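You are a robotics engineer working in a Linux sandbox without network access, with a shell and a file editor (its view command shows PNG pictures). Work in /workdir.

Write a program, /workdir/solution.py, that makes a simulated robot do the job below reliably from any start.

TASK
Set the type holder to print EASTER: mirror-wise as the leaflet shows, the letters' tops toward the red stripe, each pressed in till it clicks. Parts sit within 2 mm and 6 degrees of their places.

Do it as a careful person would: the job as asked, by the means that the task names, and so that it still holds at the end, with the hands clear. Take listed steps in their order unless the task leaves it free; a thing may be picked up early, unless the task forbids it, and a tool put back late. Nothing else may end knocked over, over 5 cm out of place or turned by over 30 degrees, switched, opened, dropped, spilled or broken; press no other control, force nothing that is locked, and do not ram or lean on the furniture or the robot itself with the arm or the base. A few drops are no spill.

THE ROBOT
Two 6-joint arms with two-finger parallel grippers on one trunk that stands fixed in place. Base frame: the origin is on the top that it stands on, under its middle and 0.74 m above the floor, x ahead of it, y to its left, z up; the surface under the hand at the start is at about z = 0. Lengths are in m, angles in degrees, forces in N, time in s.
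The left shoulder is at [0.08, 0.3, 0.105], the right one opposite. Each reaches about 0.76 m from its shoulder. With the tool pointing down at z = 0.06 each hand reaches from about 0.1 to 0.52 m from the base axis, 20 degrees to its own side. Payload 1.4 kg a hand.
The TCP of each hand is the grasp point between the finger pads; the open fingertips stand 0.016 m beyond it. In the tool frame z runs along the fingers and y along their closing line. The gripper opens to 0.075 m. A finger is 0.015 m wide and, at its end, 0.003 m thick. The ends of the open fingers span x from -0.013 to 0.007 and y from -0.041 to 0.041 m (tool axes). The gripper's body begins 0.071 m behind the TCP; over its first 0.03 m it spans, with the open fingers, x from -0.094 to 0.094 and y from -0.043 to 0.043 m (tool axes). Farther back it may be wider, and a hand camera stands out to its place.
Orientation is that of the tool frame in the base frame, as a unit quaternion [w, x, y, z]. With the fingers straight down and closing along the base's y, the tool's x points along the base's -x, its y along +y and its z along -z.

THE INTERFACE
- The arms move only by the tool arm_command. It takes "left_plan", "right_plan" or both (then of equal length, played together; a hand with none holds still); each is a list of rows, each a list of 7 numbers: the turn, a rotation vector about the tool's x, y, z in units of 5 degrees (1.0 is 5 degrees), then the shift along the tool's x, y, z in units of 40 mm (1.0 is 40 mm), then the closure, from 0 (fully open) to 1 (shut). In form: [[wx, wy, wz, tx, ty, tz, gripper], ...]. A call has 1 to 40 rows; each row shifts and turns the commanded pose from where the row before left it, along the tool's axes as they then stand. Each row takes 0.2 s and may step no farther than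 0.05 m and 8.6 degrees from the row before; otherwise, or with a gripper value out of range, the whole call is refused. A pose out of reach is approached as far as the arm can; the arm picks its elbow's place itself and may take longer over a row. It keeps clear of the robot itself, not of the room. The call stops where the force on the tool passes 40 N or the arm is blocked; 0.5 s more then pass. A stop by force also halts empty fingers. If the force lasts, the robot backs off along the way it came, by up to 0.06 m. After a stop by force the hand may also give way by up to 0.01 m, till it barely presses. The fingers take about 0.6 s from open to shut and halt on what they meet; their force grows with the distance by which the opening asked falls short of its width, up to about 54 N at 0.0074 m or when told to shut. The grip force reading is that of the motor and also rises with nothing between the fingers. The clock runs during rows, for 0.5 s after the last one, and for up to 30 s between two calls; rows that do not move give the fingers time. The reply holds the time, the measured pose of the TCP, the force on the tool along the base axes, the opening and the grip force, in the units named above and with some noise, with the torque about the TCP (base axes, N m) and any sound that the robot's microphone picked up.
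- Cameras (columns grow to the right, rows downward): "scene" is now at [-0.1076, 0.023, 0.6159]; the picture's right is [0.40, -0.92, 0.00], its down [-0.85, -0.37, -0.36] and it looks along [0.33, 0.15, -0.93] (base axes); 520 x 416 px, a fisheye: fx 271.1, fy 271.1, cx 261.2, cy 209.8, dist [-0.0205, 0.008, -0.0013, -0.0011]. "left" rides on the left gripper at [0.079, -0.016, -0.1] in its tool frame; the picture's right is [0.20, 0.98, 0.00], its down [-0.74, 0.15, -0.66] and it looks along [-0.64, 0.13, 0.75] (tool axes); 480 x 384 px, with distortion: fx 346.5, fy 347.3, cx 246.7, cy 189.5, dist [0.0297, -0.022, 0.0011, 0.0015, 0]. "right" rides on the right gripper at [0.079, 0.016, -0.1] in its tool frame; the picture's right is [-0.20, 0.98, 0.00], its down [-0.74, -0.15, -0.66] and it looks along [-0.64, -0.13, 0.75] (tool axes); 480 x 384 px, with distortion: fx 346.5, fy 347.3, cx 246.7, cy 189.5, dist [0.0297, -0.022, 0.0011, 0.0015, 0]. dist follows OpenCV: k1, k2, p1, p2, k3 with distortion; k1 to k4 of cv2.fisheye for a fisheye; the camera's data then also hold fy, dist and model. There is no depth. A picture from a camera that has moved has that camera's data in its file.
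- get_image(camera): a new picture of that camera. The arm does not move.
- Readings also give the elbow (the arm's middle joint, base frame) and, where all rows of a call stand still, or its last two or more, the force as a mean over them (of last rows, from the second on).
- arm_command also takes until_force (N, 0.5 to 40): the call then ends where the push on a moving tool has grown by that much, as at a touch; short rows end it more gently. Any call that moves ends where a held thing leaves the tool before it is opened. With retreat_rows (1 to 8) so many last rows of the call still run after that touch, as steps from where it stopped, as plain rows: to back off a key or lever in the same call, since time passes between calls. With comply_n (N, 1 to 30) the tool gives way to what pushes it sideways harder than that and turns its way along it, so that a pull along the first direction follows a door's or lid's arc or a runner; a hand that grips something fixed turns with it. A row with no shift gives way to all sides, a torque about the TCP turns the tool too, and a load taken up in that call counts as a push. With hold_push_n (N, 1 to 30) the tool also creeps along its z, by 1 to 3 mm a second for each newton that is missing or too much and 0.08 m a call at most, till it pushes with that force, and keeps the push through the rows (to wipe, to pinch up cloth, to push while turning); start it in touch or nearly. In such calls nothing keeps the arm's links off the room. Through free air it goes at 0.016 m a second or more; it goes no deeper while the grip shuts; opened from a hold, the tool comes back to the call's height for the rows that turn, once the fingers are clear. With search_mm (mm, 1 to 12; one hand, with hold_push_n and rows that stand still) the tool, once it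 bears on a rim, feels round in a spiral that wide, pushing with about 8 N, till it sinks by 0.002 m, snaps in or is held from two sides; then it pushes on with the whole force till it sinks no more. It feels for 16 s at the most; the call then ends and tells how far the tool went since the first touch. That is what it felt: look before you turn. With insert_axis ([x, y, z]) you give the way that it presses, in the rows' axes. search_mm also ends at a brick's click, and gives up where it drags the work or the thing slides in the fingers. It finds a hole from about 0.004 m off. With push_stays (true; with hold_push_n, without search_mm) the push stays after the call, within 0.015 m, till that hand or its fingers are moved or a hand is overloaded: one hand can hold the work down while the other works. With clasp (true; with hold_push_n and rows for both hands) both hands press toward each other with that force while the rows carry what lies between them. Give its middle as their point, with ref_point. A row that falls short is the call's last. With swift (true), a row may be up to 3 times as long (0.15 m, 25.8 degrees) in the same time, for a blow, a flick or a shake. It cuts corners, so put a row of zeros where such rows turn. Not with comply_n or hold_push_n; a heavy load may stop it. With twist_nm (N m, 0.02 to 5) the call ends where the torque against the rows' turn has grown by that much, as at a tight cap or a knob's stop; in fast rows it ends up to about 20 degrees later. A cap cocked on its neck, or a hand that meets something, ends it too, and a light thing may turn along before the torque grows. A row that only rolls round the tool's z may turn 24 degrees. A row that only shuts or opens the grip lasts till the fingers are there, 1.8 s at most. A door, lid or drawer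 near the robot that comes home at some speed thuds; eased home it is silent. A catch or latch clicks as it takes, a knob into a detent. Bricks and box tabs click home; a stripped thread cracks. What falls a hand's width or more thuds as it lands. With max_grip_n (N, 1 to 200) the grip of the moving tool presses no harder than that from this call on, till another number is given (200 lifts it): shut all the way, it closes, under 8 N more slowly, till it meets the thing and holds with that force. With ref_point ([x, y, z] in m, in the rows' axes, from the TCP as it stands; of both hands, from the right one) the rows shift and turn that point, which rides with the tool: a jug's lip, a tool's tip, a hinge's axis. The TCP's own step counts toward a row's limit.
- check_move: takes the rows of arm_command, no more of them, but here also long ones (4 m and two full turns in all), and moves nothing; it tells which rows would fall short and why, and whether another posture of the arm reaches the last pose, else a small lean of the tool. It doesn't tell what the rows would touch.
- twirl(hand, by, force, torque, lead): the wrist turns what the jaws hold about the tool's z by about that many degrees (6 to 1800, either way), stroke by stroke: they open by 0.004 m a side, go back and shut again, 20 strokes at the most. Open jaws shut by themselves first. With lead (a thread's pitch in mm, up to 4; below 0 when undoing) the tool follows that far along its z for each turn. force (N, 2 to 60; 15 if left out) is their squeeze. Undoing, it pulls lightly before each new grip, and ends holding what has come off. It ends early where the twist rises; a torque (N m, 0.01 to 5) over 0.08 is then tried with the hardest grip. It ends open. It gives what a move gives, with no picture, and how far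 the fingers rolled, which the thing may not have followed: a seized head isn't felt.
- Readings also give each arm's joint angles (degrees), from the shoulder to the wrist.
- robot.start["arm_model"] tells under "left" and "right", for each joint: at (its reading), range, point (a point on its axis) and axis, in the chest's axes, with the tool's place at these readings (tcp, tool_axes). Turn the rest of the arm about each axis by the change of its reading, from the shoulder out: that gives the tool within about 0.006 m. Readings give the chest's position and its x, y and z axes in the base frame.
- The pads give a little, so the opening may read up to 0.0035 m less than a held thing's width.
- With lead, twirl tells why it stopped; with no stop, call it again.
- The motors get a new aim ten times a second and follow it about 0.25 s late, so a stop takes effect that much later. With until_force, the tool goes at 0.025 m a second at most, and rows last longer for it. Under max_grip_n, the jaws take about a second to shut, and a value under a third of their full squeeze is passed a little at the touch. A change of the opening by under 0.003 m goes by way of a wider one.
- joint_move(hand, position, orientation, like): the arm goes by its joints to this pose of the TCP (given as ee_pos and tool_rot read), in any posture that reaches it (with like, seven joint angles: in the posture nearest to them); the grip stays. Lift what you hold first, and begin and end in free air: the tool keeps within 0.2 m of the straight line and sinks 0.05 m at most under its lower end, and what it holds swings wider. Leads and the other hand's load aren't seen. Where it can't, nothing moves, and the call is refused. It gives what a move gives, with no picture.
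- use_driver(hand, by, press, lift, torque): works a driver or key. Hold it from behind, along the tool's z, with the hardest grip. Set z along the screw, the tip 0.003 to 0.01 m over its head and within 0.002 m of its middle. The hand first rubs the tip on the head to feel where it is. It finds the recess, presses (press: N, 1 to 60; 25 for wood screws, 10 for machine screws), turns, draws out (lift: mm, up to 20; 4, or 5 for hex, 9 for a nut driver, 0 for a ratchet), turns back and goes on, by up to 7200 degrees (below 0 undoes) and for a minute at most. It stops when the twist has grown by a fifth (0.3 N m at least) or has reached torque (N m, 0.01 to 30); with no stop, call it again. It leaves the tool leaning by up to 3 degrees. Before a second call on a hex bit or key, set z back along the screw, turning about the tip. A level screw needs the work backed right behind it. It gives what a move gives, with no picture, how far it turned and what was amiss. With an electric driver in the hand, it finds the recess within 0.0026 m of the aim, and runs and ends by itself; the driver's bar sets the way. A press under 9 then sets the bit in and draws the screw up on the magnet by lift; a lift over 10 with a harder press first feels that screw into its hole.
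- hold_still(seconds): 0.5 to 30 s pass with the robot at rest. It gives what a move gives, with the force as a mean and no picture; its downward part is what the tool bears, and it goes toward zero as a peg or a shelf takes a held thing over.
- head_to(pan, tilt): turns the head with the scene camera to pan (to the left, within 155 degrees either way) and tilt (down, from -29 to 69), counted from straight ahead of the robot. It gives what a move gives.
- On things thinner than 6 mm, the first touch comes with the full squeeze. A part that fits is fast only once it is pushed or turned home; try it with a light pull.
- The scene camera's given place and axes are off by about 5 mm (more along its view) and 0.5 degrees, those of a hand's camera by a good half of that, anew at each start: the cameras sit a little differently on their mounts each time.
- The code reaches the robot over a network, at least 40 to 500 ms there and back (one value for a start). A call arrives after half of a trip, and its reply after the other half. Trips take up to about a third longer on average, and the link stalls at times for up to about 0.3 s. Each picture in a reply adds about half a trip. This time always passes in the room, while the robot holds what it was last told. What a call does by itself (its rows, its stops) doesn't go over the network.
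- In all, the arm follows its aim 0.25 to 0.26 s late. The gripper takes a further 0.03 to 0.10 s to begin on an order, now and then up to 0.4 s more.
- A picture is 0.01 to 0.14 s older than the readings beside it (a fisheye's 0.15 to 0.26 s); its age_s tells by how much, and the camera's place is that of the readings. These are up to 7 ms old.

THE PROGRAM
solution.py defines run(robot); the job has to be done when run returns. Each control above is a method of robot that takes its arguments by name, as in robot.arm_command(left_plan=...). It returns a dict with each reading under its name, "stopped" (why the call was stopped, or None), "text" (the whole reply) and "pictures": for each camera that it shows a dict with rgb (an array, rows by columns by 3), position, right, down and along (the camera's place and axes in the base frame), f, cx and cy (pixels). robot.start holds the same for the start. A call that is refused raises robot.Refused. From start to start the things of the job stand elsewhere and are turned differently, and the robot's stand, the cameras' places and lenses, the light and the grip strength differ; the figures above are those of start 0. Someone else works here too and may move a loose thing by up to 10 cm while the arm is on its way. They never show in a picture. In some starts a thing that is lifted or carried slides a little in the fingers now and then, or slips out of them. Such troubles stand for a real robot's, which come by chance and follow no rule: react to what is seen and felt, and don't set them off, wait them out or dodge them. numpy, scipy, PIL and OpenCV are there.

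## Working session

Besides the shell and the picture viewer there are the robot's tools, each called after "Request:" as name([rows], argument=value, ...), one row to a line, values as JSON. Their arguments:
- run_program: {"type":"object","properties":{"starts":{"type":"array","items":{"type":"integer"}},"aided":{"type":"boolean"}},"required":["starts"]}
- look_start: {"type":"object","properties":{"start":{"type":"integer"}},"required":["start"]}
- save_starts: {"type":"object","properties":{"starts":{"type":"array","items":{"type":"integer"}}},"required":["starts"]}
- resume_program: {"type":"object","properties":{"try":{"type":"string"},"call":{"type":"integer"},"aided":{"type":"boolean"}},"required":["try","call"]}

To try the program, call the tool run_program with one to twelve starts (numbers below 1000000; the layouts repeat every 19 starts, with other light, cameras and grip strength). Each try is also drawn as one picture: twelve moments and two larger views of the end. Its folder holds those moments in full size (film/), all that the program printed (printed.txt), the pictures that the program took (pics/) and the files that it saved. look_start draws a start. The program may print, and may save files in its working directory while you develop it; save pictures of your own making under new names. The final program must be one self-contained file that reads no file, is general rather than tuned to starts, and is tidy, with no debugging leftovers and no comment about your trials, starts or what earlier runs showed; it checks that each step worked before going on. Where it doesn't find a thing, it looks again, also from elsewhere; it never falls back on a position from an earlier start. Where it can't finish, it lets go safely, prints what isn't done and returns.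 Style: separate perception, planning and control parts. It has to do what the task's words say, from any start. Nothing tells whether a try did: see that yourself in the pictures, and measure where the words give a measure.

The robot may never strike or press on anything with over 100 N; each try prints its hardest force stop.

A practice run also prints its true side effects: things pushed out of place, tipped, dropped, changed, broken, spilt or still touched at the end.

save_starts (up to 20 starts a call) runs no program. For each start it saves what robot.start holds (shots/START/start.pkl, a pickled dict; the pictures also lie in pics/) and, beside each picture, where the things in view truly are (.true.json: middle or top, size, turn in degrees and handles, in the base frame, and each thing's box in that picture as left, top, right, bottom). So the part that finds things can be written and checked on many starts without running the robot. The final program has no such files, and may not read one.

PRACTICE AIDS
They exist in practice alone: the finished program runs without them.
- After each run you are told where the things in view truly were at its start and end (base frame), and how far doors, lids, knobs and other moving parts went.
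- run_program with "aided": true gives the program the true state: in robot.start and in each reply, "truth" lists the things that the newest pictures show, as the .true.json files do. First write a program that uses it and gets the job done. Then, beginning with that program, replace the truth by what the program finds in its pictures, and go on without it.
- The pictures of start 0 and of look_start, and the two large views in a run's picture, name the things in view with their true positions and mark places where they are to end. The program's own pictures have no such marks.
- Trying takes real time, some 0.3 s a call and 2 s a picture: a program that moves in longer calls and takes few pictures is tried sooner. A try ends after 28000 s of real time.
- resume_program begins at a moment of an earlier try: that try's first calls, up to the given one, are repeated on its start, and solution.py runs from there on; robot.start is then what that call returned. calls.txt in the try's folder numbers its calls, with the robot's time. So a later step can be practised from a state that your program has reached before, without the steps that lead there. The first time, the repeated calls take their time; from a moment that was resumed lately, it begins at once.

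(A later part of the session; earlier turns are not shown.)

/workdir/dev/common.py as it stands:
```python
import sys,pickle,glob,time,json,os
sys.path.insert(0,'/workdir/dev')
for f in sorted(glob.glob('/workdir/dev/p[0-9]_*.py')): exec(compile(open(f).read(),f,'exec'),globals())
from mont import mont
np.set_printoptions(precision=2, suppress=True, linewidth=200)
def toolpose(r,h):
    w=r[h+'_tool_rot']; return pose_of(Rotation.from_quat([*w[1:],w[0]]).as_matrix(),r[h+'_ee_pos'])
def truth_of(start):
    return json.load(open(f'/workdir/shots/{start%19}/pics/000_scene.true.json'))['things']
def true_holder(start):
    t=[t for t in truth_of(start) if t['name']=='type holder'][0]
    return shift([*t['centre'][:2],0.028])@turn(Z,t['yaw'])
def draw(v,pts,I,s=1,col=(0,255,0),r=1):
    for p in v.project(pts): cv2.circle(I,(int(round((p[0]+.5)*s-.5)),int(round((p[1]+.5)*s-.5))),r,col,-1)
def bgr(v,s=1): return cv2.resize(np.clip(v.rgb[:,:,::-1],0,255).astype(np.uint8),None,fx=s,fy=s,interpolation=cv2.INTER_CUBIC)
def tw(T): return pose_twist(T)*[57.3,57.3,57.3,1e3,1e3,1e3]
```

```bash
cd /workdir; cat dev/p3_perception.py
```

```text
# ======================================================================================
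# Perception.
# ======================================================================================

USUAL_WHITE = (0.04, 0.03)


class View:
    """One picture, with its lens, its colour channels and the pixels that something hides."""

    def __init__(self, picture, white=USUAL_WHITE):
        self.white = np.array(white, np.float32)
        self.rgb = picture["rgb"].astype(np.float32)
        axes = np.array([picture[name] for name in ("right", "down", "along")]).T
        self.read_pose = pose_of(Rotation.from_matrix(axes).as_matrix(), picture["position"])
        self.focal = np.array([picture["f"], picture.get("fy", picture["f"])])
        self.centre = np.array([picture["cx"], picture["cy"]])
        self.dist = np.array(picture.get("dist", np.zeros(5)), float)
        self.fisheye = picture.get("model") == "fisheye"
        self.hidden = np.ones(self.rgb.shape[:2], np.uint8)
        self.hidden[3:-3, 3:-3] = 0
        self.channels = {}

    def project(self, points):
        """Pixels of points that are given in the camera's frame."""
        flat = points[..., :2] / np.maximum(points[..., 2:], 0.01)
        squared = np.sum(flat * flat, -1, keepdims=True)
        if self.fisheye:
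            radius = np.sqrt(squared) + 1e-9
            angle = np.arctan(radius)
            flat = flat * angle * np.polyval([*self.dist[::-1], 1], angle ** 2) / radius
        else:
            k1, k2, p1, p2, k3 = self.dist
            squared = np.minimum(squared, 1.5)
            tangential = 2 * flat * (flat @ [p2, p1])[..., None] + squared * [p2, p1]
            flat = flat * np.polyval([k3, k2, k1, 1], squared) + tangential
        return flat * self.focal + self.centre

    def rays(self, pixels):
        """Directions of pixels in the camera's frame."""
        flat = ((np.asarray(pixels, float) - self.centre) / self.focal).reshape(-1, 1, 2)
        undistort = cv2.fisheye.undistortPoints if self.fisheye else cv2.undistortPoints
        flat = undistort(flat, np.eye(3), self.dist).reshape(-1, 2)
        return unit(np.c_[flat, np.ones(len(flat))])

    def on_level(self, camera, pixels, height):
        """Where the rays of pixels meet a level plane, for a camera at this pose."""
        rays = self.rays(pixels) @ camera[:3, :3].T
        return camera[:3, 3] + rays * ((height - camera[2, 3]) / np.minimum(rays[:, 2:], -1e-3))

    def outline(self, points, grow=0):
        """The mask of a convex body with these corners (camera frame), grown by some pixels."""
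        mask = np.zeros_like(self.hidden)
        hull = cv2.convexHull(np.round(np.clip(self.project(points), -4000, 4000)).astype(np.int32))
        cv2.fillConvexPoly(mask, hull, 1)
        if grow:
            cv2.polylines(mask, [hull], True, 1, 2 * grow)
        return mask

    def smooth(self):
        return cv2.GaussianBlur(self.rgb, (0, 0), 0.6)

    def chroma(self):
        return -np.diff(np.log(self.smooth + 12), axis=2) - self.white

    def channel(self, cue):
        """An image that is high where the picture is light, dark, grey, red or of a letter's colour."""
        if cue not in self.channels:
            if cue in BODY_CHROMA:
                hue = unit(BODY_CHROMA[cue])
                values = self.chroma @ hue - 0.7 * np.abs(self.chroma @ [-hue[1], hue[0]])
            elif cue == "grey":
                values = -self.chroma @ unit(WOOD_CHROMA)
            elif cue == "red":
                values = np.log(self.smooth + 25) @ [1, -0.5, -0.5]
            else:
                values = np.sqrt(self.smooth.mean(2) + 10) * {"light": 0.2, "dark": -0.2}[cue]
            self.channels[cue] = values.astype(np.float32)
        return self.channels[cue]

    def unlike_wood(self):
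        share = np.clip(self.chroma @ WOOD_CHROMA / (WOOD_CHROMA @ WOOD_CHROMA), 0, 1)
        return np.clip((np.linalg.norm(self.chroma - share[..., None] * WOOD_CHROMA, axis=2) - 0.05) / 0.06, 0, 1)

    def likeness(self, letter):
        """From 0 to 1: whether each pixel has the colour of this letter's body."""
        colour = np.array(BODY_CHROMA[letter])
        hue = unit(colour)
        depth = self.chroma @ hue / np.linalg.norm(colour)
        off_hue = np.degrees(np.abs(np.arctan2(self.chroma @ [-hue[1], hue[0]], self.chroma @ hue)))
        likeness = np.clip((depth - 0.42) / 0.16, 0, 1) * np.clip((22 - off_hue) / 8, 0, 1) * self.unlike_wood
        return likeness.astype(np.float32)


def sample(image, pixels):
    """An image's values at pixels that lie between the grid's points."""
    flat = np.asarray(pixels, np.float32).reshape(len(pixels), -1, 2)
    values = cv2.remap(image, flat, None, cv2.INTER_LINEAR, borderMode=cv2.BORDER_REPLICATE)
    return values.reshape(np.shape(pixels)[:-1] + image.shape[2:])


@dataclass
class Fit:
    """A pose in the camera's frame, with the share and the number of its edge points that were seen."""

    pose: np.ndarray
    support: float = 0.0
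    count: int = 0


def find_edges(view, edges, pose, reach, hidden):
    """Looks across each visible edge point for the picture's edge, up to reach pixels away."""
    pixels = view.project(apply(pose, edges.points))
    shown = sample(hidden.astype(np.float32), pixels) == 0
    edges, pixels = edges[shown], pixels[shown]
    if not len(pixels):
        return edges, pixels, pixels, np.zeros(0)
    along = unit(view.project(apply(pose, edges.points + 0.1 * MM * edges.along)) - pixels)
    inward = view.project(apply(pose, edges.points + 0.1 * MM * edges.inward)) - pixels
    normals = along[:, ::-1] * [1, -1]
    normals *= np.sign(np.sum(normals * inward, 1))[:, None]

    steps = np.arange(-reach - 1.5, reach + 1.6, 0.5)
    across = pixels[:, None] + steps[:, None] * normals[:, None]
    profiles = np.zeros(across.shape[:2])
    for cue in set(edges.cue):
        rows = edges.cue == cue
        profiles[rows] = np.mean([sample(view.channel(cue), across[rows] + aside * along[rows, None])
                                  for aside in (-1, 0, 1)], 0)
    rise = profiles[:, 4:] - profiles[:, :-4]
    before, middle, after = rise[:, :-2], rise[:, 1:-1], rise[:, 2:]
    offsets = steps[3:-3]
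    peaks = (middle > before) & (middle >= after) & (middle > 0)
    peaks &= sample(hidden.astype(np.float32), across[:, 3:-3]) == 0
    best = np.arange(len(pixels)), np.argmax(peaks * middle * np.exp(-(offsets / reach) ** 2), 1)
    bend = np.minimum(before[best] - 2 * middle[best] + after[best], -1e-6)
    offset = offsets[best[1]] + np.clip(0.25 * (before[best] - after[best]) / bend, -0.25, 0.25)
    strength = peaks[best] * np.clip((middle[best] - 0.02) / 0.1, 0, 1)
    return edges, pixels + offset[:, None] * normals, normals, strength


def fit_edges(view, edges_at, start, spread, reaches, hidden):
    """Moves a pose till the object's edges lie on the picture's.

    edges_at gives the edges for a pose; spread says how far the pose may be from start
    (turns and shifts along the object's axes).
    """
    pose = start
    stiffness = 1 / np.r_[np.radians(spread[:3]), spread[3:]]
    nudges = [twist_pose(1e-5 * axis) for axis in np.eye(6)]
    for reach in reaches:
        edges, found, normals, strength = find_edges(view, edges_at(pose), pose, reach, hidden)
        if np.sum(strength) < 8:
            return Fit(pose)

        def misses(at):
            return np.sum((view.project(apply(at, edges.points)) - found) * normals, 1)

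        for scale in reach * np.array([0.6, 0.35, 0.25]):
            miss = misses(pose)
            slopes = np.array([misses(pose @ nudge) - miss for nudge in nudges]).T / 1e-5
            weights = strength / (1 + (miss / scale) ** 2) ** 2 / (1 + scale) ** 2
            information = slopes.T * weights @ slopes
            pull = slopes.T @ (weights * miss) + stiffness ** 2 * pose_twist(inverse(start) @ pose)
            pose = pose @ twist_pose(-np.linalg.solve(information + np.diag(stiffness ** 2), pull))
    seen = (np.abs(misses(pose)) < 1) & (strength > 0.2)
    return Fit(pose, seen.mean(), int(seen.sum()))


def seated_mask(view, holder, slots, grow):
    """The pixels of the blocks in these slots; holder is the holder's pose in the camera's frame."""
    mask = np.zeros_like(view.hidden)
    for slot in slots:
        corners = apply(seated_pose(holder, slot), box_corners(SLOT_DEPTH * Z - BLOCK_HALF, BLOCK_HALF))
        mask |= view.outline(corners, grow)
    return mask


def fit_holder(view, guess, doubt, filled=(), covered=0):
    """The holder's pose in the camera's frame, from a guess that may be off by doubt (m)."""
    spread = np.array([350, 350, 400, 1, 1, 1]) * min(doubt, 10 * MM)
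    pixels = max(3.0, 2.5 * doubt * view.focal[0] / np.linalg.norm(guess[:3, 3]))

    def hidden(pose):
        return view.hidden | covered | seated_mask(view, pose, filled, 2)

    start = fit_edges(view, lambda _: STRIPE_EDGES, guess, spread, np.geomspace(pixels, 2, 5), hidden(guess)).pose
    slides = np.linspace(-1.5, 1.5, 1 + 2 * int(doubt / (3 * MM))) * doubt if doubt > 3 * MM else [0]
    starts = [start @ shift(slide * X) for slide in slides] + [guess] * bool(filled)
    fits = [fit_edges(view, lambda _: HOLDER_EDGES, pose, spread, np.geomspace(min(pixels, 10), 1.5, 6), hidden(pose))
            for pose in starts]
    best = max(fits, key=lambda fit: fit.count)
    return fit_edges(view, lambda _: HOLDER_EDGES, best.pose, spread, (2.5, 1.5, 1.5), hidden(best.pose))


def is_off_by_a_slot(view, fit, filled, covered):
    """Whether the picture suits the holder better one slot along, as all slots look alike."""
    hidden = view.hidden | covered | seated_mask(view, fit.pose, filled, 2)
    pitch = SLOT_MIDDLES[0] - SLOT_MIDDLES[1]
    rivals = [fit_edges(view, lambda _: HOLDER_EDGES, fit.pose @ shift(way * pitch), np.repeat([0.3, 0.5 * MM], 3), (1.5,), hidden)
              for way in (1, -1)]
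    return any(rival.count > fit.count + 8 and rival.support > fit.support for rival in rivals)


def white_point(view, holder):
    """The chroma of the grey holder, whose pose in the camera's frame is given."""
    rim = np.c_[np.linspace(-1, 1, 60) * 90 * MM, np.full(60, -21 * MM), np.zeros(60)]
    pixels = view.project(apply(holder, rim))
    pixels = pixels[(sample(view.hidden, pixels) == 0) & (sample(view.rgb, pixels).max(1) < 245)]
    return view.white + np.median(sample(view.chroma, pixels), 0) if len(pixels) > 15 else view.white


def hide_hand(view, tool, opening):
    """Marks the pixels of the hand's own parts; tool is the tool's pose in the camera's frame."""
    for part in finger_parts(opening) + [box_corners(*HAND_BODY)]:
        view.hidden |= view.outline(apply(tool, part), 3)


def locate_tool(view, tool, opening):
    """Corrects the tool's pose in the frame of its camera by the two fingertips, or gives None."""
    apexes = apply(tool, [(FINGER_APEX + opening / 2 * Y) * [1, side, 1] for side in (1, -1)])
    grey = view.channel("dark") + 3 * view.channel("grey")
    steps = np.arange(-36, 36.1, 0.5)
    found = []
    for apex in apexes:
        pixel, inner = view.project(np.array([apex, apex - 10 * MM * tool[:3, 2]]))
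        ahead = unit(pixel - inner)
        grid = pixel + steps[:, None, None] * ahead + steps[None, :, None] * (ahead[::-1] * [1, -1])
        patch = sample(grey, grid)
        finger, ground = np.percentile(patch[:30], 90), np.median(patch[-40:])
        labels = ndimage.label(patch > (finger + ground) / 2)[0]
        rows, columns = np.nonzero(labels == labels[0, np.argmax(ndimage.uniform_filter1d(patch[0], 15))])
        end = rows >= rows.max() - 3
        if finger - ground < 0.3 or np.ptp(columns[end]) > 24 or rows.max() > len(steps) - 10:
            return None
        found.append(grid[rows.max(), round(columns[end].mean())])
    solution = least_squares(lambda offset: (view.project(apexes + offset * MM) - found).ravel(), np.zeros(3))
    if np.abs(solution.fun).max() > 2.5 or np.linalg.norm(solution.x) > 12:
        return None
    return shift(solution.x * MM) @ tool


def face_match(view, letter, pose):
    """The correlation of the picture with the letter as it would look on a block at this pose."""
    points, inked = glyph_face(letter)
    pixels = view.project(apply(pose, points))
    shown = sample(view.hidden, pixels) == 0
    if face_shown(pose) < 0.2 or min(np.sum(inked & shown), np.sum(~inked & shown)) < 40:
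        return 0.0
    return np.corrcoef(sample(view.channel("dark"), pixels[shown]) + 1e-6 * inked[shown], inked[shown])[0, 1]


def body_mask(view, pose, window):
    """The pixels of a window (two slices) that the coloured body of a block would fill."""
    mask = np.zeros(view.hidden[window].shape, np.uint8)
    for box, value in ((BODY_BOX, 1), (PAD_BOX, 0))[:1 + (face_shown(pose) > 0)]:
        corners = view.project(apply(pose, box_corners(*box))) - (window[1].start, window[0].start)
        cv2.fillConvexPoly(mask, cv2.convexHull(np.round(corners * 8).astype(np.int32)), value, shift=3)
    return mask


def mask_middle(mask):
    moments = cv2.moments(mask)
    return np.array([moments["m10"], moments["m01"]]) / max(moments["m00"], 1e-6)


def fit_block(view, letter, guess, reach, sunk=0.0):
    """The block near a guess of its pose in the camera's frame, or None; reach is in pixels."""
    fit = fit_edges(view, functools.partial(block_edges, letter, sunk=sunk), guess, np.repeat([6, 4 * MM], 3),
                    np.geomspace(reach, 1.5, 6), view.hidden)
    if fit.count < 30 or fit.support < 0.55:
        return None
    match = face_match(view, letter, fit.pose)
    read = match > 0.7 and (letter in TURNABLE or match > face_match(view, letter, fit.pose @ turn(Z, 180)))
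    return Block(letter, fit.pose, True, read, fit.support + (match - 0.5) * (face_shown(fit.pose) > 0.25))


def window_round(view, point):
    """The part of the picture (two slices) in which a block at a point of the camera's frame lies."""
    radius = 42 * MM * view.focal[0] / np.linalg.norm(point)
    middle = np.clip(view.project(point)[::-1], 0, view.hidden.shape)
    return tuple(slice(max(0, int(at - radius)), int(at + radius)) for at in middle)


def follow_block(view, letter, guess, axis, sunk=0.0):
    """The block near where it was, though it may have slid, or turned about an axis; or None."""
    def is_sure(block):
        return block and block.quality > (1.1 if face_shown(block.pose) > 0.35 else 0.75)

    best = fit_block(view, letter, guess, 8, sunk)
    if is_sure(best):
        return best
    window = window_round(view, guess[:3, 3])
    shown = 1 - view.hidden[window]
    near = view.outline(apply(guess, 1.7 * BLOCK_CORNERS))[window]
    observed = (view.likeness(letter)[window] > 0.5) * shown * near
    found = [best]
    for angle in (0, 12, -12, 24, -24, 36, -36) if observed.sum() > 60 else ():
        start = turn(axis, angle, guess[:3, 3]) @ guess
        for _ in range(3):
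            miss = mask_middle(observed) - mask_middle(body_mask(view, start, window) & shown)
            start = shift(np.r_[miss / view.focal * start[2, 3], 0]) @ start
        found.append(fit_block(view, letter, start, 10, sunk))
    best = max(filter(None, found), key=lambda block: block.quality, default=None)
    return best if best and best.quality > (0.9 if face_shown(best.pose) > 0.35 else 0.62) else None


def recognise_block(view, camera, world, letter, blob):
    """The block that explains a blob of its colour in a hand's picture, or None."""
    middle, to_camera = mask_middle(blob), inverse(camera)
    start = view.on_level(camera, middle, 20 * MM)[0]
    floor = world.floor_height(start)
    window = window_round(view, apply(to_camera, start))
    shown, observed = 1 - view.hidden[window], blob[window]

    def overlap(pose):
        predicted = body_mask(view, pose, window) & shown
        return np.sum(predicted & observed) / max(1, np.sum(predicted | observed))

    def guesses(rests):
        ranked = []
        for rest, yaw in itertools.product(range(len(rests)), range(0, 360, 10)):
            pose = turn(Z, yaw) @ rests[rest]
            height, aim = floor + half_height(pose), middle
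            for _ in range(3):
                pose[:3, 3] = view.on_level(camera, aim, height)[0]
                aim = aim + mask_middle(observed) - mask_middle(body_mask(view, to_camera @ pose, window) & shown)
            guess = to_camera @ pose
            ranked.append((overlap(guess) + 0.3 * face_match(view, letter, guess), rest, yaw, guess))
        chosen = []
        for _, rest, yaw, guess in sorted(ranked, key=lambda item: -item[0]):
            if len(chosen) < 10 and not any(rest == other and abs(wrap(yaw - at)) < 25 for other, at, _ in chosen):
                chosen.append((rest, yaw, guess))
        return [guess for _, _, guess in chosen]

    blocks = []
    for rests in (RESTING, LEANING):
        for guess in guesses(rests):
            block = fit_block(view, letter, guess, 8)
            if block and overlap(block.pose) > 0.55 and share_shown(view, block.pose) > 0.75:
                block.quality += overlap(block.pose)
                block.pose = camera @ block.pose
                afloat = abs(block.place[2] - half_height(block.pose) - world.floor_height(block.place))
                block.quality -= min(max(0, afloat - 7 * MM) / (50 * MM), 0.3)
                blocks.append(block)
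                if block.quality > 2.15:
                    return block
        if letter not in WORD or any(block.quality > 1.7 for block in blocks):
            break
    return max(blocks, key=lambda block: block.quality, default=None)


def share_shown(view, pose):
    """How much of a block at this pose in the camera's frame is in the picture and not hidden."""
    return np.mean(sample(view.hidden, view.project(apply(pose, box_grid(-BLOCK_HALF, BLOCK_HALF, (4, 4, 4))))) == 0)


def coloured_blobs(view, letter, excluded):
    labels, count = ndimage.label(ndimage.binary_opening((view.likeness(letter) > 0.5) & (excluded == 0)))
    sizes = np.bincount(labels.ravel())
    return [(labels == label).astype(np.uint8) for label in range(1, count + 1) if sizes[label] > 40]


def fixture_mask(view, camera, world, grow):
    """The pixels whose colours are not those of loose blocks: stripe, seated letters and leaflet."""
    holder = inverse(camera) @ world.holder
    stripe = STRIPE_MIDDLE + box_corners(-np.r_[STRIPE_HALF, 0], np.r_[STRIPE_HALF, 0])
    mask = view.outline(apply(holder, stripe), grow) | seated_mask(view, holder, world.filled, grow)
    if world.leaflet is not None:
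        sheet = box_grid([-LEAFLET_SIZE[0] / 2, 10 * MM, 0], [LEAFLET_SIZE[0] / 2, LEAFLET_SIZE[1], 0], (12, 12, 1))
        sheet = apply(inverse(camera) @ world.leaflet @ turn(X, LEAFLET_LEAN), sheet)
        if np.any(sheet[:, 2] > 0.03):
            mask |= view.outline(sheet[sheet[:, 2] > 0.03])
    return mask


def blocks_in_view(view, camera, world, place, radius):
    """The loose blocks round a place in a hand's picture; those that show badly are rough."""
    blocks, excluded = [], view.hidden | fixture_mask(view, camera, world, 4)
    for letter in BODY_CHROMA:
        for blob in coloured_blobs(view, letter, excluded):
            rough = view.on_level(camera, mask_middle(blob), 20 * MM)[0]
            area = blob.sum() * (np.linalg.norm(rough - camera[:3, 3]) / view.focal[0]) ** 2
            if 60 * MM * MM < area < 1800 * MM * MM and np.linalg.norm((rough - place)[:2]) < radius:
                blocks.append(recognise_block(view, camera, world, letter, blob))
    return sorted(filter(None, blocks), key=lambda block: block.quality)
```

```bash
cd /workdir; cat dev/p7_control.py; cat dev/dbg.py dev/ov.py
```

```text
# ======================================================================================
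# Control.
# ======================================================================================

ROW_UNITS = np.r_[np.radians([5] * 3), [40 * MM] * 3]
MOST_ROWS = 40


class Setback(Exception):
    """A step did not work out. The job goes on from a fresh look at the table."""


class Hand:
    """Moves one arm by true poses and looks through its camera."""

    def __init__(self, robot, side):
        self.robot, self.side, self.reply = robot, side, robot.start
        chest = pose_of(np.array(robot.start["chest axes"]).T, robot.start["chest position"])
        self.arm = Arm(Kinematics(robot.start["arm_model"][side], chest),
                       inverse(self.reading) @ View(robot.start["pictures"][side]).read_pose)
        self.closure = 0.0
        self.white = USUAL_WHITE
        self.tool_sightings = []
        self.calibrated = False
        self.clicked = False
        self.load = None  # the block that it holds, with its pose in the camera's frame
        self.view_of(robot.start["pictures"][side])

    @property
    def reading(self):
        w, x, y, z = self.reply[self.side + "_tool_rot"]
        return pose_of(Rotation.from_quat([x, y, z, w]).as_matrix(), self.reply[self.side + "_ee_pos"])

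    @property
    def opening(self):
        return self.reply[self.side + "_finger_gap"]

    @property
    def joints(self):
        return self.arm.kinematics.solve(self.reading)

    @property
    def camera(self):
        return self.arm.camera(self.joints)

    @property
    def tool(self):
        return self.arm.tool(self.joints)

    @property
    def load_in_tool(self):
        return self.load and inverse(self.arm.tool_in_camera) @ self.load.pose

    def view_of(self, picture):
        """The first pictures with open fingers also tell where the tool is from the camera."""
        view = View(picture, self.white)
        if len(self.tool_sightings) < 5 and self.opening > FULL_OPENING - 3 * MM:
            tool = locate_tool(view, inverse(self.arm.mount), self.opening)
            if tool is not None:
                self.tool_sightings.append(tool[:3, 3])
                self.arm.tool_in_camera = pose_of(tool[:3, :3], np.median(self.tool_sightings, 0))
        hide_hand(view, self.arm.tool_in_camera, self.opening + 2 * MM)
        return view

    def look(self):
        return self.view_of(self.robot.get_image(camera=self.side)["pictures"][self.side])

    def command(self, rows, **options):
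        """Plays rows and tells why they were stopped, if they were."""
        self.reply = self.robot.arm_command(**{self.side + "_plan": rows}, **options)
        self.clicked |= any(sound in str(self.reply.get("heard")) for sound in ("snap", "click"))
        return self.reply["stopped"]

    def rows(self, postures):
        tools = self.arm.kinematics.forward(postures)
        return [[*map(float, twist), self.closure] for twist in pose_twist(inverse(tools[:-1]) @ tools[1:]) / ROW_UNITS]

    def still(self, count):
        return [[0.0] * 6 + [self.closure]] * count

    def move(self, tool, step=10 * MM, **options):
        """A short straight move. Tells why it was stopped, if it was."""
        goal = self.arm.joints(tool)
        if self.arm.kinematics.margin(goal) < -4:
            raise Setback("a place is out of reach")
        return self.command(self.rows(joint_path(self.arm, [self.joints, goal], step))[:MOST_ROWS - 1] + self.still(1),
                            **options)

    def lift(self, up=Z):
        """Straight up to where the hand waits, or as far toward that as the arm reaches."""
        tools = shift(np.linspace(HOVER, 0, 5)[:, None] * up) @ self.tool
        return self.move(tools[np.argmax(self.arm.margin(tools) > -2)])

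    def travel(self, world, tool, opening=None, onward=None):
        """Goes round all obstacles to a pose, if there is a way there and on to the pose onward."""
        goals = self.arm.joints(np.array([tool, tool if onward is None else onward]))
        if self.arm.kinematics.margin(goals).min() < 0:
            return False
        route = plan_route(self.arm, world, self.joints, goals[0], max(self.opening, opening or 0), self.load_in_tool)
        if route is None:
            return False
        start, out, into, end = route
        path = joint_path(self.arm, [start, out, out, into, into, end], 32 * MM)
        samples = path[np.linspace(0, len(path) - 1, min(len(path), MOST_ROWS)).astype(int)]
        verdict = self.robot.check_move(**{self.side + "_plan": self.rows(np.r_[samples, goals[1:]])})
        if verdict.get(self.side + " hand would fall short"):
            return False
        rows = self.rows(path)
        if opening is not None:
            self.closure = float(1 - opening / FULL_OPENING)
            rows[len(joint_path(self.arm, [start, out], 32 * MM)):] = self.rows(path)[len(joint_path(self.arm, [start, out], 32 * MM)):]
        rows += self.still(2)
        for first in range(0, len(rows), MOST_ROWS):
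            stopped = self.command(rows[first:first + MOST_ROWS])
            if stopped:
                raise Setback(stopped)
        if not is_near(self.tool, tool, 5 * MM, 3):
            self.move(tool)
        return True

    def grip(self, opening):
        self.closure = float(1 - opening / FULL_OPENING)
        self.command(self.still(2))

    def holds(self, width):
        return width - 4.5 * MM < self.opening < width + 2.5 * MM

    def press(self, down, force, **options):
        """Presses along a direction of the base frame."""
        axis = [float(part) for part in down @ self.tool[:3, :3]]
        return self.command(self.still(10), hold_push_n=force, insert_axis=axis, **options)


class Job:
    """Sets the word, letter by letter."""

    TRIES_PER_LETTER = 12
    RIM_HEIGHT = SLOT_DEPTH + 4 * MM  # of a block over its seat, for the last look
    SEARCH_PLACES = box_grid([0.13, -0.45, 0.015], [0.43, 0.45, 0.015], (3, 7, 1))

    def __init__(self, robot):
        self.robot = robot
        self.hands = {side: Hand(robot, side) for side in ("right", "left")}
        self.arms = {side: hand.arm for side, hand in self.hands.items()}
        self.hand = self.hands["right"]  # the one at work; the other is parked
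        self.world = World()
        self.white = USUAL_WHITE
        self.pan = None
        self.unclicked = set()

    # ---- Looking ----

    def park(self, hand):
        pose = park_pose(hand.arm)
        if not is_near(hand.tool, pose, 25 * MM, 15) and not hand.travel(self.world, pose, None if hand.load else FULL_OPENING):
            raise Setback("the " + hand.side + " arm finds no way aside")

    def use(self, side):
        """Sets a hand to work, with the other one out of its way."""
        if side != self.hand.side:
            self.park(self.hand)
            self.hand = self.hands[side]
        if not self.hand.calibrated:
            self.calibrate(self.hand)
        return self.hand

    def scene_view(self, pan):
        if pan != self.pan:
            self.robot.head_to(pan=pan, tilt=60)
            self.robot.hold_still(seconds=0.5)
            self.pan = pan
        return View(self.robot.get_image(camera="scene")["pictures"]["scene"], self.white)

    def survey(self):
        """Parks the arms and finds all things anew in the scene picture."""
        world = self.world
        for hand in (self.hand, *self.hands.values()):
            self.park(hand)
        for pan, spread in ((0, 10), (0, 180), (-25, 180), (25, 180)):
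            if world.holder is None and spread < 180:
                continue
            view = self.scene_view(pan)
            yaw = 0 if world.holder is None else angle_about(Z, X, world.holder[:3, 0])
            fit = find_holder(view, view.read_pose, yaw + np.arange(-spread, spread + 1, 5), world.filled)
            if shows_holder(fit):
                world.holder = levelled(view.read_pose @ fit.pose, HOLDER_TOP)
                self.white = white_point(view, fit.pose)
                break
        if world.holder is None:
            raise Setback("the type holder is not to be seen")
        view = self.scene_view(self.pan)
        world.board, world.leaflet = find_board(view, view.read_pose), find_leaflet(view, view.read_pose)
        world.blocks = spot_blocks(view, view.read_pose, world)

    def go_to_see(self, place, sides, earlier=()):
        """Brings one of these hands to where it sees a place, and from elsewhere than earlier."""
        options = []
        for side in sides:
            tools, costs = viewpoints(self.arms[side], self.world, place)
            costs = costs + novelty_cost(tools, earlier) + 0.4 * (side != self.hand.side) + 0.3 * (side == "left")
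            costs += np.abs(self.arms[side].joints(tools) - self.hands[side].joints).max(-1, initial=0) / 500
            options += [(cost, side, tool) for cost, tool in zip(costs, tools)]
        for _, side, tool in sorted(options, key=lambda option: option[0])[:40:3]:
            hand = self.use(side) if len(sides) > 1 else self.hands[side]
            if hand.travel(self.world, tool, FULL_OPENING):
                return hand
        return None

    def calibrate(self, hand):
        """Shows a hand the holder from several sides, so that it learns where it truly is."""
        arm, holder, earlier = hand.arm, self.world.holder, []
        arm.unlearn()
        for along in (0, 30, -30, 0, 50, -50, 0):
            if not self.go_to_see(apply(holder, along * MM * X), [hand.side], earlier):
                continue
            earlier.append(hand.tool)
            view = hand.look()
            fit = fit_holder(view, inverse(hand.camera) @ holder, (9 if arm.sightings else 18) * MM, self.world.filled)
            if shows_holder(fit):
                if arm.learn(hand.joints, holder, fit.pose) > 2.5:
                    break
                hand.white = white_point(view, fit.pose)
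                if len(arm.sightings) == 4:
                    hand.calibrated = True
                    return
            elif len(earlier) > len(arm.sightings) + 1:
                break
        arm.unlearn()
        raise Setback("the " + hand.side + " hand does not see the holder where it was")

    def inspect(self, place, letter, patience):
        """The block of this letter near a place, seen from so many sides that its letter shows."""
        earlier, best = [], None
        while len(earlier) < (3 if best else patience):
            hand = self.go_to_see(place, list(self.hands), earlier)
            if not hand:
                break
            earlier.append(hand.tool)
            seen = [block for block in blocks_in_view(hand.look(), hand.camera, self.world, place, 0.12) if block.quality > 1.5]
            for block in seen:
                self.world.note(block)
            mine = [block for block in seen if block.letter == letter]
            if mine:
                block = min(mine, key=lambda block: np.linalg.norm(block.place - place))
                if not best or block.quality > best.quality or np.linalg.norm(block.place - best.place) > 15 * MM:
                    best, place = block, block.place
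                if best.read and best.quality > 1.95:
                    break
        if best:
            self.world.note(best)
        return best

    def find(self, letter, near):
        """A loose block of this letter: where the scene picture has one, else anywhere on the table."""
        def by_nearness(places):
            return sorted(places, key=lambda place: np.linalg.norm(place - near))

        for again in (False, True):
            if again:
                self.survey()
            for place in by_nearness(block.place for block in self.world.blocks if block.letter == letter):
                block = (again or np.linalg.norm(place - near) < 0.45) and self.inspect(place, letter, 1 + again)
                if block:
                    return block
        for place in by_nearness(self.SEARCH_PLACES):
            block = self.inspect(place, letter, 1)
            if block:
                return block
        raise Setback("no " + letter + " is to be seen")

    def track_block(self, hand, block):
        """Measures anew the block that the hand is about to take."""
        camera = hand.camera
        seen = follow_block(hand.look(), block.letter, inverse(camera) @ block.pose, Z @ camera[:3, :3])
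        if not seen or not is_near(camera @ seen.pose, block.pose, 14 * MM, 10):
            raise Setback("the " + block.letter + " is not where it was")
        block.pose = camera @ seen.pose

    def track_load(self, hand, view, sunk=0.0):
        """Measures how the block sits in the fingers; tells whether it could."""
        if not hand.holds(grip_width(hand.load_in_tool)) and hand.opening < 2 * BLOCK_HALF.min() - 4.5 * MM:
            letter, hand.load = hand.load.letter, None
            raise Setback("the " + letter + " slipped out of the fingers")
        seen = follow_block(view, hand.load.letter, hand.load.pose, hand.arm.tool_in_camera[:3, 1], sunk)
        if seen:
            hand.load.pose = seen.pose
            hand.load.read |= seen.read
        return bool(seen)

    def sight_holder(self, hand, view):
        """The holder's pose as this hand sees it now."""
        covered = view.outline(apply(hand.load.pose, BLOCK_CORNERS), 4) if hand.load else 0
        fit = fit_holder(view, inverse(hand.camera) @ self.world.holder, 6 * MM, self.world.filled, covered)
        if not shows_holder(fit) or is_off_by_a_slot(view, fit, self.world.filled, covered):
            raise Setback("the holder is not where it was")
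        self.world.holder = levelled(hand.camera @ fit.pose, HOLDER_TOP)
        return hand.camera @ fit.pose

    # ---- Handling ----

    def pick(self, block, slot):
        for side, grasp, up in Planner(self.world, self.arms, block.letter, slot, block.place, block).grasps(block)[:8]:
            hand, width = self.use(side), grip_width(inverse(grasp))
            if hand.travel(self.world, shift(HOVER * up) @ block.pose @ grasp, width + GRIP_SLACK, block.pose @ grasp):
                break
        else:
            raise Setback("no hand can take the " + block.letter)
        for height, tolerance in ((HOVER, 5 * MM), (0, 3 * MM)):
            for _ in range(3):
                if not is_near(hand.tool, shift(height * up) @ block.pose @ grasp, tolerance, 3):
                    if hand.move(shift(height * up) @ block.pose @ grasp, until_force=12):
                        raise Setback("the fingers met something on their way to the " + block.letter)
                self.track_block(hand, block)
                if is_near(hand.tool, shift(height * up) @ block.pose @ grasp, tolerance, 3):
                    break
        hand.grip(0)
        if not hand.holds(width):
            hand.grip(width + GRIP_SLACK)
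            raise Setback("the fingers did not close on the " + block.letter)
        self.world.blocks.remove(block)
        hand.load = Block(block.letter, inverse(hand.camera) @ block.pose, True, block.read)
        hand.lift(up)

    def deliver(self, slot):
        """Takes the block in the hand to its slot, or to where it is best taken anew."""
        hand = self.hand
        sure = self.track_load(hand, hand.look()) and hand.load.read
        load = hand.load_in_tool
        options = Planner(self.world, self.arms, hand.load.letter, slot, hand.tool[:3, 3]).destinations(hand.side, load)
        for pose, is_seat in [option for option in options if sure or not option[1]][:10]:
            if hand.travel(self.world, shift(HOVER * Z) @ pose @ inverse(load), onward=pose @ inverse(load)):
                return self.insert(hand, slot, pose) if is_seat else self.put_down(hand, pose)
        raise Setback("the " + hand.load.letter + " can't be brought anywhere")

    def let_go(self, hand):
        letter, pose = hand.load.letter, hand.camera @ hand.load.pose
        hand.grip(min(hand.opening + GRIP_SLACK, FULL_OPENING))
        hand.load = None
        self.world.note(Block(letter, levelled(pose, pose[2, 3])))
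        hand.lift()

    def put_down(self, hand, pose):
        view = hand.look()
        self.track_load(hand, view)
        view.hidden |= view.outline(apply(hand.load.pose, BLOCK_CORNERS), 6)
        if blocks_in_view(view, hand.camera, self.world, pose[:3, 3], 35 * MM):
            raise Setback("a block lies where the " + hand.load.letter + " was to be put")
        tool = pose @ inverse(hand.load_in_tool)
        if hand.move(shift(7 * MM * Z) @ tool, until_force=12):
            self.check_grip(hand)
            if (hand.tool - tool)[2, 3] > 9 * MM:
                raise Setback("something is in the way of the " + hand.load.letter)
        else:
            hand.move(shift(-5 * MM * Z) @ tool, 1.5 * MM, until_force=4)
        self.let_go(hand)

    def check_grip(self, hand):
        if hand.load and hand.opening < 2 * BLOCK_HALF.min() - 4.5 * MM:
            letter, hand.load = hand.load.letter, None
            raise Setback("the " + letter + " slipped out of the fingers")

    def align(self, hand, in_holder, height, tolerance):
        """Brings the held block to a height over its seat. Gives the seat as the hand sees it."""
        for tries_left in (3, 2, 1, 0):
            view = hand.look()
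            if not self.track_load(hand, view):
                raise Setback("the " + hand.load.letter + " does not show well in the fingers")
            seat = self.sight_holder(hand, view) @ in_holder
            miss = pose_twist(inverse(seat @ shift(height * Z)) @ hand.camera @ hand.load.pose)
            if np.all(np.abs(miss) < tolerance * np.r_[np.radians([1.5, 1.5, 0.8]), MM, MM, 3 * MM]) or not tries_left:
                return seat
            if hand.move(seat @ shift(height * Z) @ inverse(hand.load_in_tool)):
                raise Setback("the " + hand.load.letter + " met something over its slot")

    def insert(self, hand, slot, seat):
        letter, in_holder = hand.load.letter, inverse(self.world.holder) @ seat
        seat = self.align(hand, in_holder, HOVER, 3)
        hand.clicked = False
        for _ in range(3):
            hand.move(seat @ shift(self.RIM_HEIGHT * Z) @ inverse(hand.load_in_tool))
            seat = self.align(hand, in_holder, self.RIM_HEIGHT, 1.2)
            hand.press(-seat[:3, 2], 12, search_mm=4)
            if not hand.clicked:
                self.track_load(hand, hand.look(), SLOT_DEPTH)
            if hand.clicked or (inverse(seat) @ hand.camera @ hand.load.pose)[2, 3] < 0.6 * SLOT_DEPTH:
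                break
        else:
            raise Setback("the " + letter + " does not find its slot")
        for force in (12, 18, 26):
            if not hand.clicked:
                hand.press(-seat[:3, 2], force)
        clicked = hand.clicked
        self.let_go(hand)
        self.world.forget(seat[:3, 3], 15 * MM)
        self.world.filled.add(slot)
        if not clicked:
            self.unclicked.add(slot)

    # ---- The whole job ----

    def set_letter(self, slot):
        letter, stale = WORD[slot], True
        near = None
        for _ in range(self.TRIES_PER_LETTER):
            try:
                if stale:
                    self.survey()
                    stale = False
                self.use(self.hand.side)
                if not self.hand.load:
                    block = self.find(letter, seated_pose(self.world.holder, slot)[:3, 3] if near is None else near)
                    self.pick(block, slot)
                self.deliver(slot)
                near = self.hand.tool[:3, 3]
                if slot in self.world.filled:
                    return
            except (Setback, self.robot.Refused) as problem:
                print(f"Setback with the {letter}: {problem}")
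                stale = True

    def run(self):
        for slot in range(len(WORD)):
            self.set_letter(slot)
        self.park(self.hand)
        print("filled", self.world.filled, "unclicked", self.unclicked)


def run(robot):
    Job(robot).run()

# ---- debug wrappers ----
import pickle,time,traceback
np.set_printoptions(precision=1, suppress=True, linewidth=220)
def dbg(*a):
    with open('dbg.txt','a') as f: print(*a,file=f)
def tw(T): return pose_twist(T)*[57.3,57.3,57.3,1e3,1e3,1e3]
def desc(T): return '(%.0f,%.0f,%.0f y%d p%d)'%(*(T[:3,3]*1e3),round(angle_about(Z,Y,T[:3,1])),round(angle_about(T[:3,1],-Z,T[:3,2])))
LOG=[]; CALLS=[0]; JOB=[]
def wrapf(owner,name,after):
    f=owner[name] if isinstance(owner,dict) else getattr(owner,name)
    def g(*a,**k):
        r=f(*a,**k); after(r,*a,**k); return r
    if isinstance(owner,dict): owner[name]=g
    else: setattr(owner,name,g)
def before(owner,name,fn):
    f=getattr(owner,name)
    def g(*a,**k):
        fn(*a,**k); return f(*a,**k)
    setattr(owner,name,g)
def _cmd(r,h,rows,**o):
    x=h.reply; extra=[l for l in x['text'].split('\n') if not l.startswith(('left_','right_','time','chest','head','left joints','right joints','stopped'))]
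    dbg('    #%d %.0fs'%(CALLS[0],x['time_s']),h.side[0],len(rows),{k:v for k,v in o.items() if k!='insert_axis'} or '',desc(h.tool),'F',x[h.side+'_contact_force'],'gap %.1f'%(h.opening*1e3),(r or '')[:110],*extra)
wrapf(Hand,'command',_cmd)
wrapf(Hand,'travel',lambda r,h,w,T,*a,**k: dbg('   travel',h.side,desc(T),r,*([tw(inverse(T)@h.tool)] if r else [])))
def _look(r,h):
    import copy
    LOG.append(dict(n=CALLS[0],side=h.side,pic=LASTPIC[0],camera=h.camera,tool=h.arm.tool_in_camera,opening=h.opening,white=h.white,load=copy.deepcopy(h.load and vars(h.load)),world=copy.deepcopy({**vars(JOB[0].world),'blocks':[vars(b) for b in JOB[0].world.blocks]})))
LASTPIC=[None]
wrapf(Hand,'look',_look)
wrapf(Arm,'learn',lambda r,a,j,H,seen: dbg('   learn %.2f'%r))
wrapf(globals(),'shows_holder',lambda r,f: dbg('   #%d holder %.2f %d'%(CALLS[0],f.support,f.count),r))
wrapf(globals(),'follow_block',lambda r,v,l,g,*a: dbg('   #%d follow'%CALLS[0],l,r and ('%.2f'%r.quality,r.read),*([tw(inverse(g)@r.pose)] if r else [])))
wrapf(globals(),'blocks_in_view',lambda r,*a: dbg('   #%d seen'%CALLS[0],*['%s%s%.2f%s'%(b.letter,'+' if b.read else '?',b.quality,tw(b.pose)) for b in r]))
wrapf(Job,'survey',lambda r,j: dbg('  survey',tw(j.world.holder)[2:5],j.world.board is not None,j.world.leaflet is not None,*['%s(%.0f,%.0f)'%(b.letter,*b.place[:2]*1e3) for b in j.world.blocks]))
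wrapf(Job,'align',lambda r,j,h,ih,height,tol: dbg('   aligned',tw(inverse(r)@h.camera@h.load.pose),'load',tw(h.load_in_tool)[3:]))
for n in ('pick','deliver','insert','put_down','find','calibrate'): before(Job,n,lambda j,*a,n=n: dbg(' ',n.upper(),*[x if isinstance(x,(int,str)) else getattr(x,'letter','') for x in a]))
class Spy:
    def __init__(s,r): s.r=r; s.start=r.start; s.Refused=r.Refused
    def __getattr__(s,n):
        f=getattr(s.r,n)
        def g(**k):
            CALLS[0]+=1; x=f(**k)
            if n=='get_image':
                LASTPIC[0]=x['pictures'][k['camera']]
                if k['camera']=='scene': LOG.append(dict(n=CALLS[0],side='scene',pic=LASTPIC[0],filled=set(JOB[0].world.filled)))
                if 'truth' in x: LOG.append(dict(n=CALLS[0],side='truth',truth=x['truth']))
            if n=='check_move' and any('short' in key and v for key,v in x.items()): dbg('   check:',x['text'][:500].replace('\n',' | '))
            return x
        return g
_print=print
def print(*a,**k):
    if 'file' in k: return _print(*a,**k)
    _print(*a); dbg('PRINT',*a)
def run(robot):
    t=time.process_time()
    try:
        JOB.append(Job(Spy(robot))); JOB[0].run()
    except Exception: dbg(traceback.format_exc()); raise
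    finally:
        dbg('cpu',time.process_time()-t); pickle.dump((robot.start,LOG),open('log.pkl','wb'))
from common import *
def load(run): return pickle.load(open(glob.glob(f'/workdir/runs/{int(run):03d}_*/log.pkl')[0],'rb'))
def entry(log,n): return [e for e in log if e['n']==n and e['side']!='truth'][0]
def world_of(e): return World(**{**e['world'],'blocks':[Block(**b) for b in e['world']['blocks']]})
def view_of(e):
    v=View(e['pic'],e['white']); hide_hand(v,e['tool'],e['opening']+0.002); return v
if __name__=='__main__':
    st,log=load(sys.argv[1]); ims=[]; s=3
    for n in map(int,sys.argv[2:]):
        e=entry(log,n); v=view_of(e); I=bgr(v,s); I[cv2.resize(cv2.morphologyEx(v.hidden,cv2.MORPH_GRADIENT,np.ones((2,2))),None,fx=s,fy=s,interpolation=0)>0]=(255,0,0)
        w=world_of(e); c=(240,190)
        if e['load']:
            l=e['load']['letter']; b=fit_block(v,l,e['load']['pose'],8); P=b.pose if b else e['load']['pose']
            print(n,l,b and (b.quality,face_match(v,l,P),face_match(v,l,P@turn(Z,180))),tw(inverse(e['tool'])@P))
            draw(v,apply(P,block_edges(l,P).points),I,s); c=v.project(P[:3,3])
            f=fit_holder(v,inverse(e['camera'])@w.holder,0.006,w.filled,v.outline(apply(P,BLOCK_CORNERS),4)); print('  holder',f.support,f.count)
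            if shows_holder(f): draw(v,apply(f.pose,HOLDER_EDGES.points),I,s,(0,255,255))
        x,y=int(c[0]*s),int(c[1]*s); ims.append(I[max(0,y-230):y+230,max(0,x-230):x+230])
    mont(ims,'/workdir/view/m.png',3)
```

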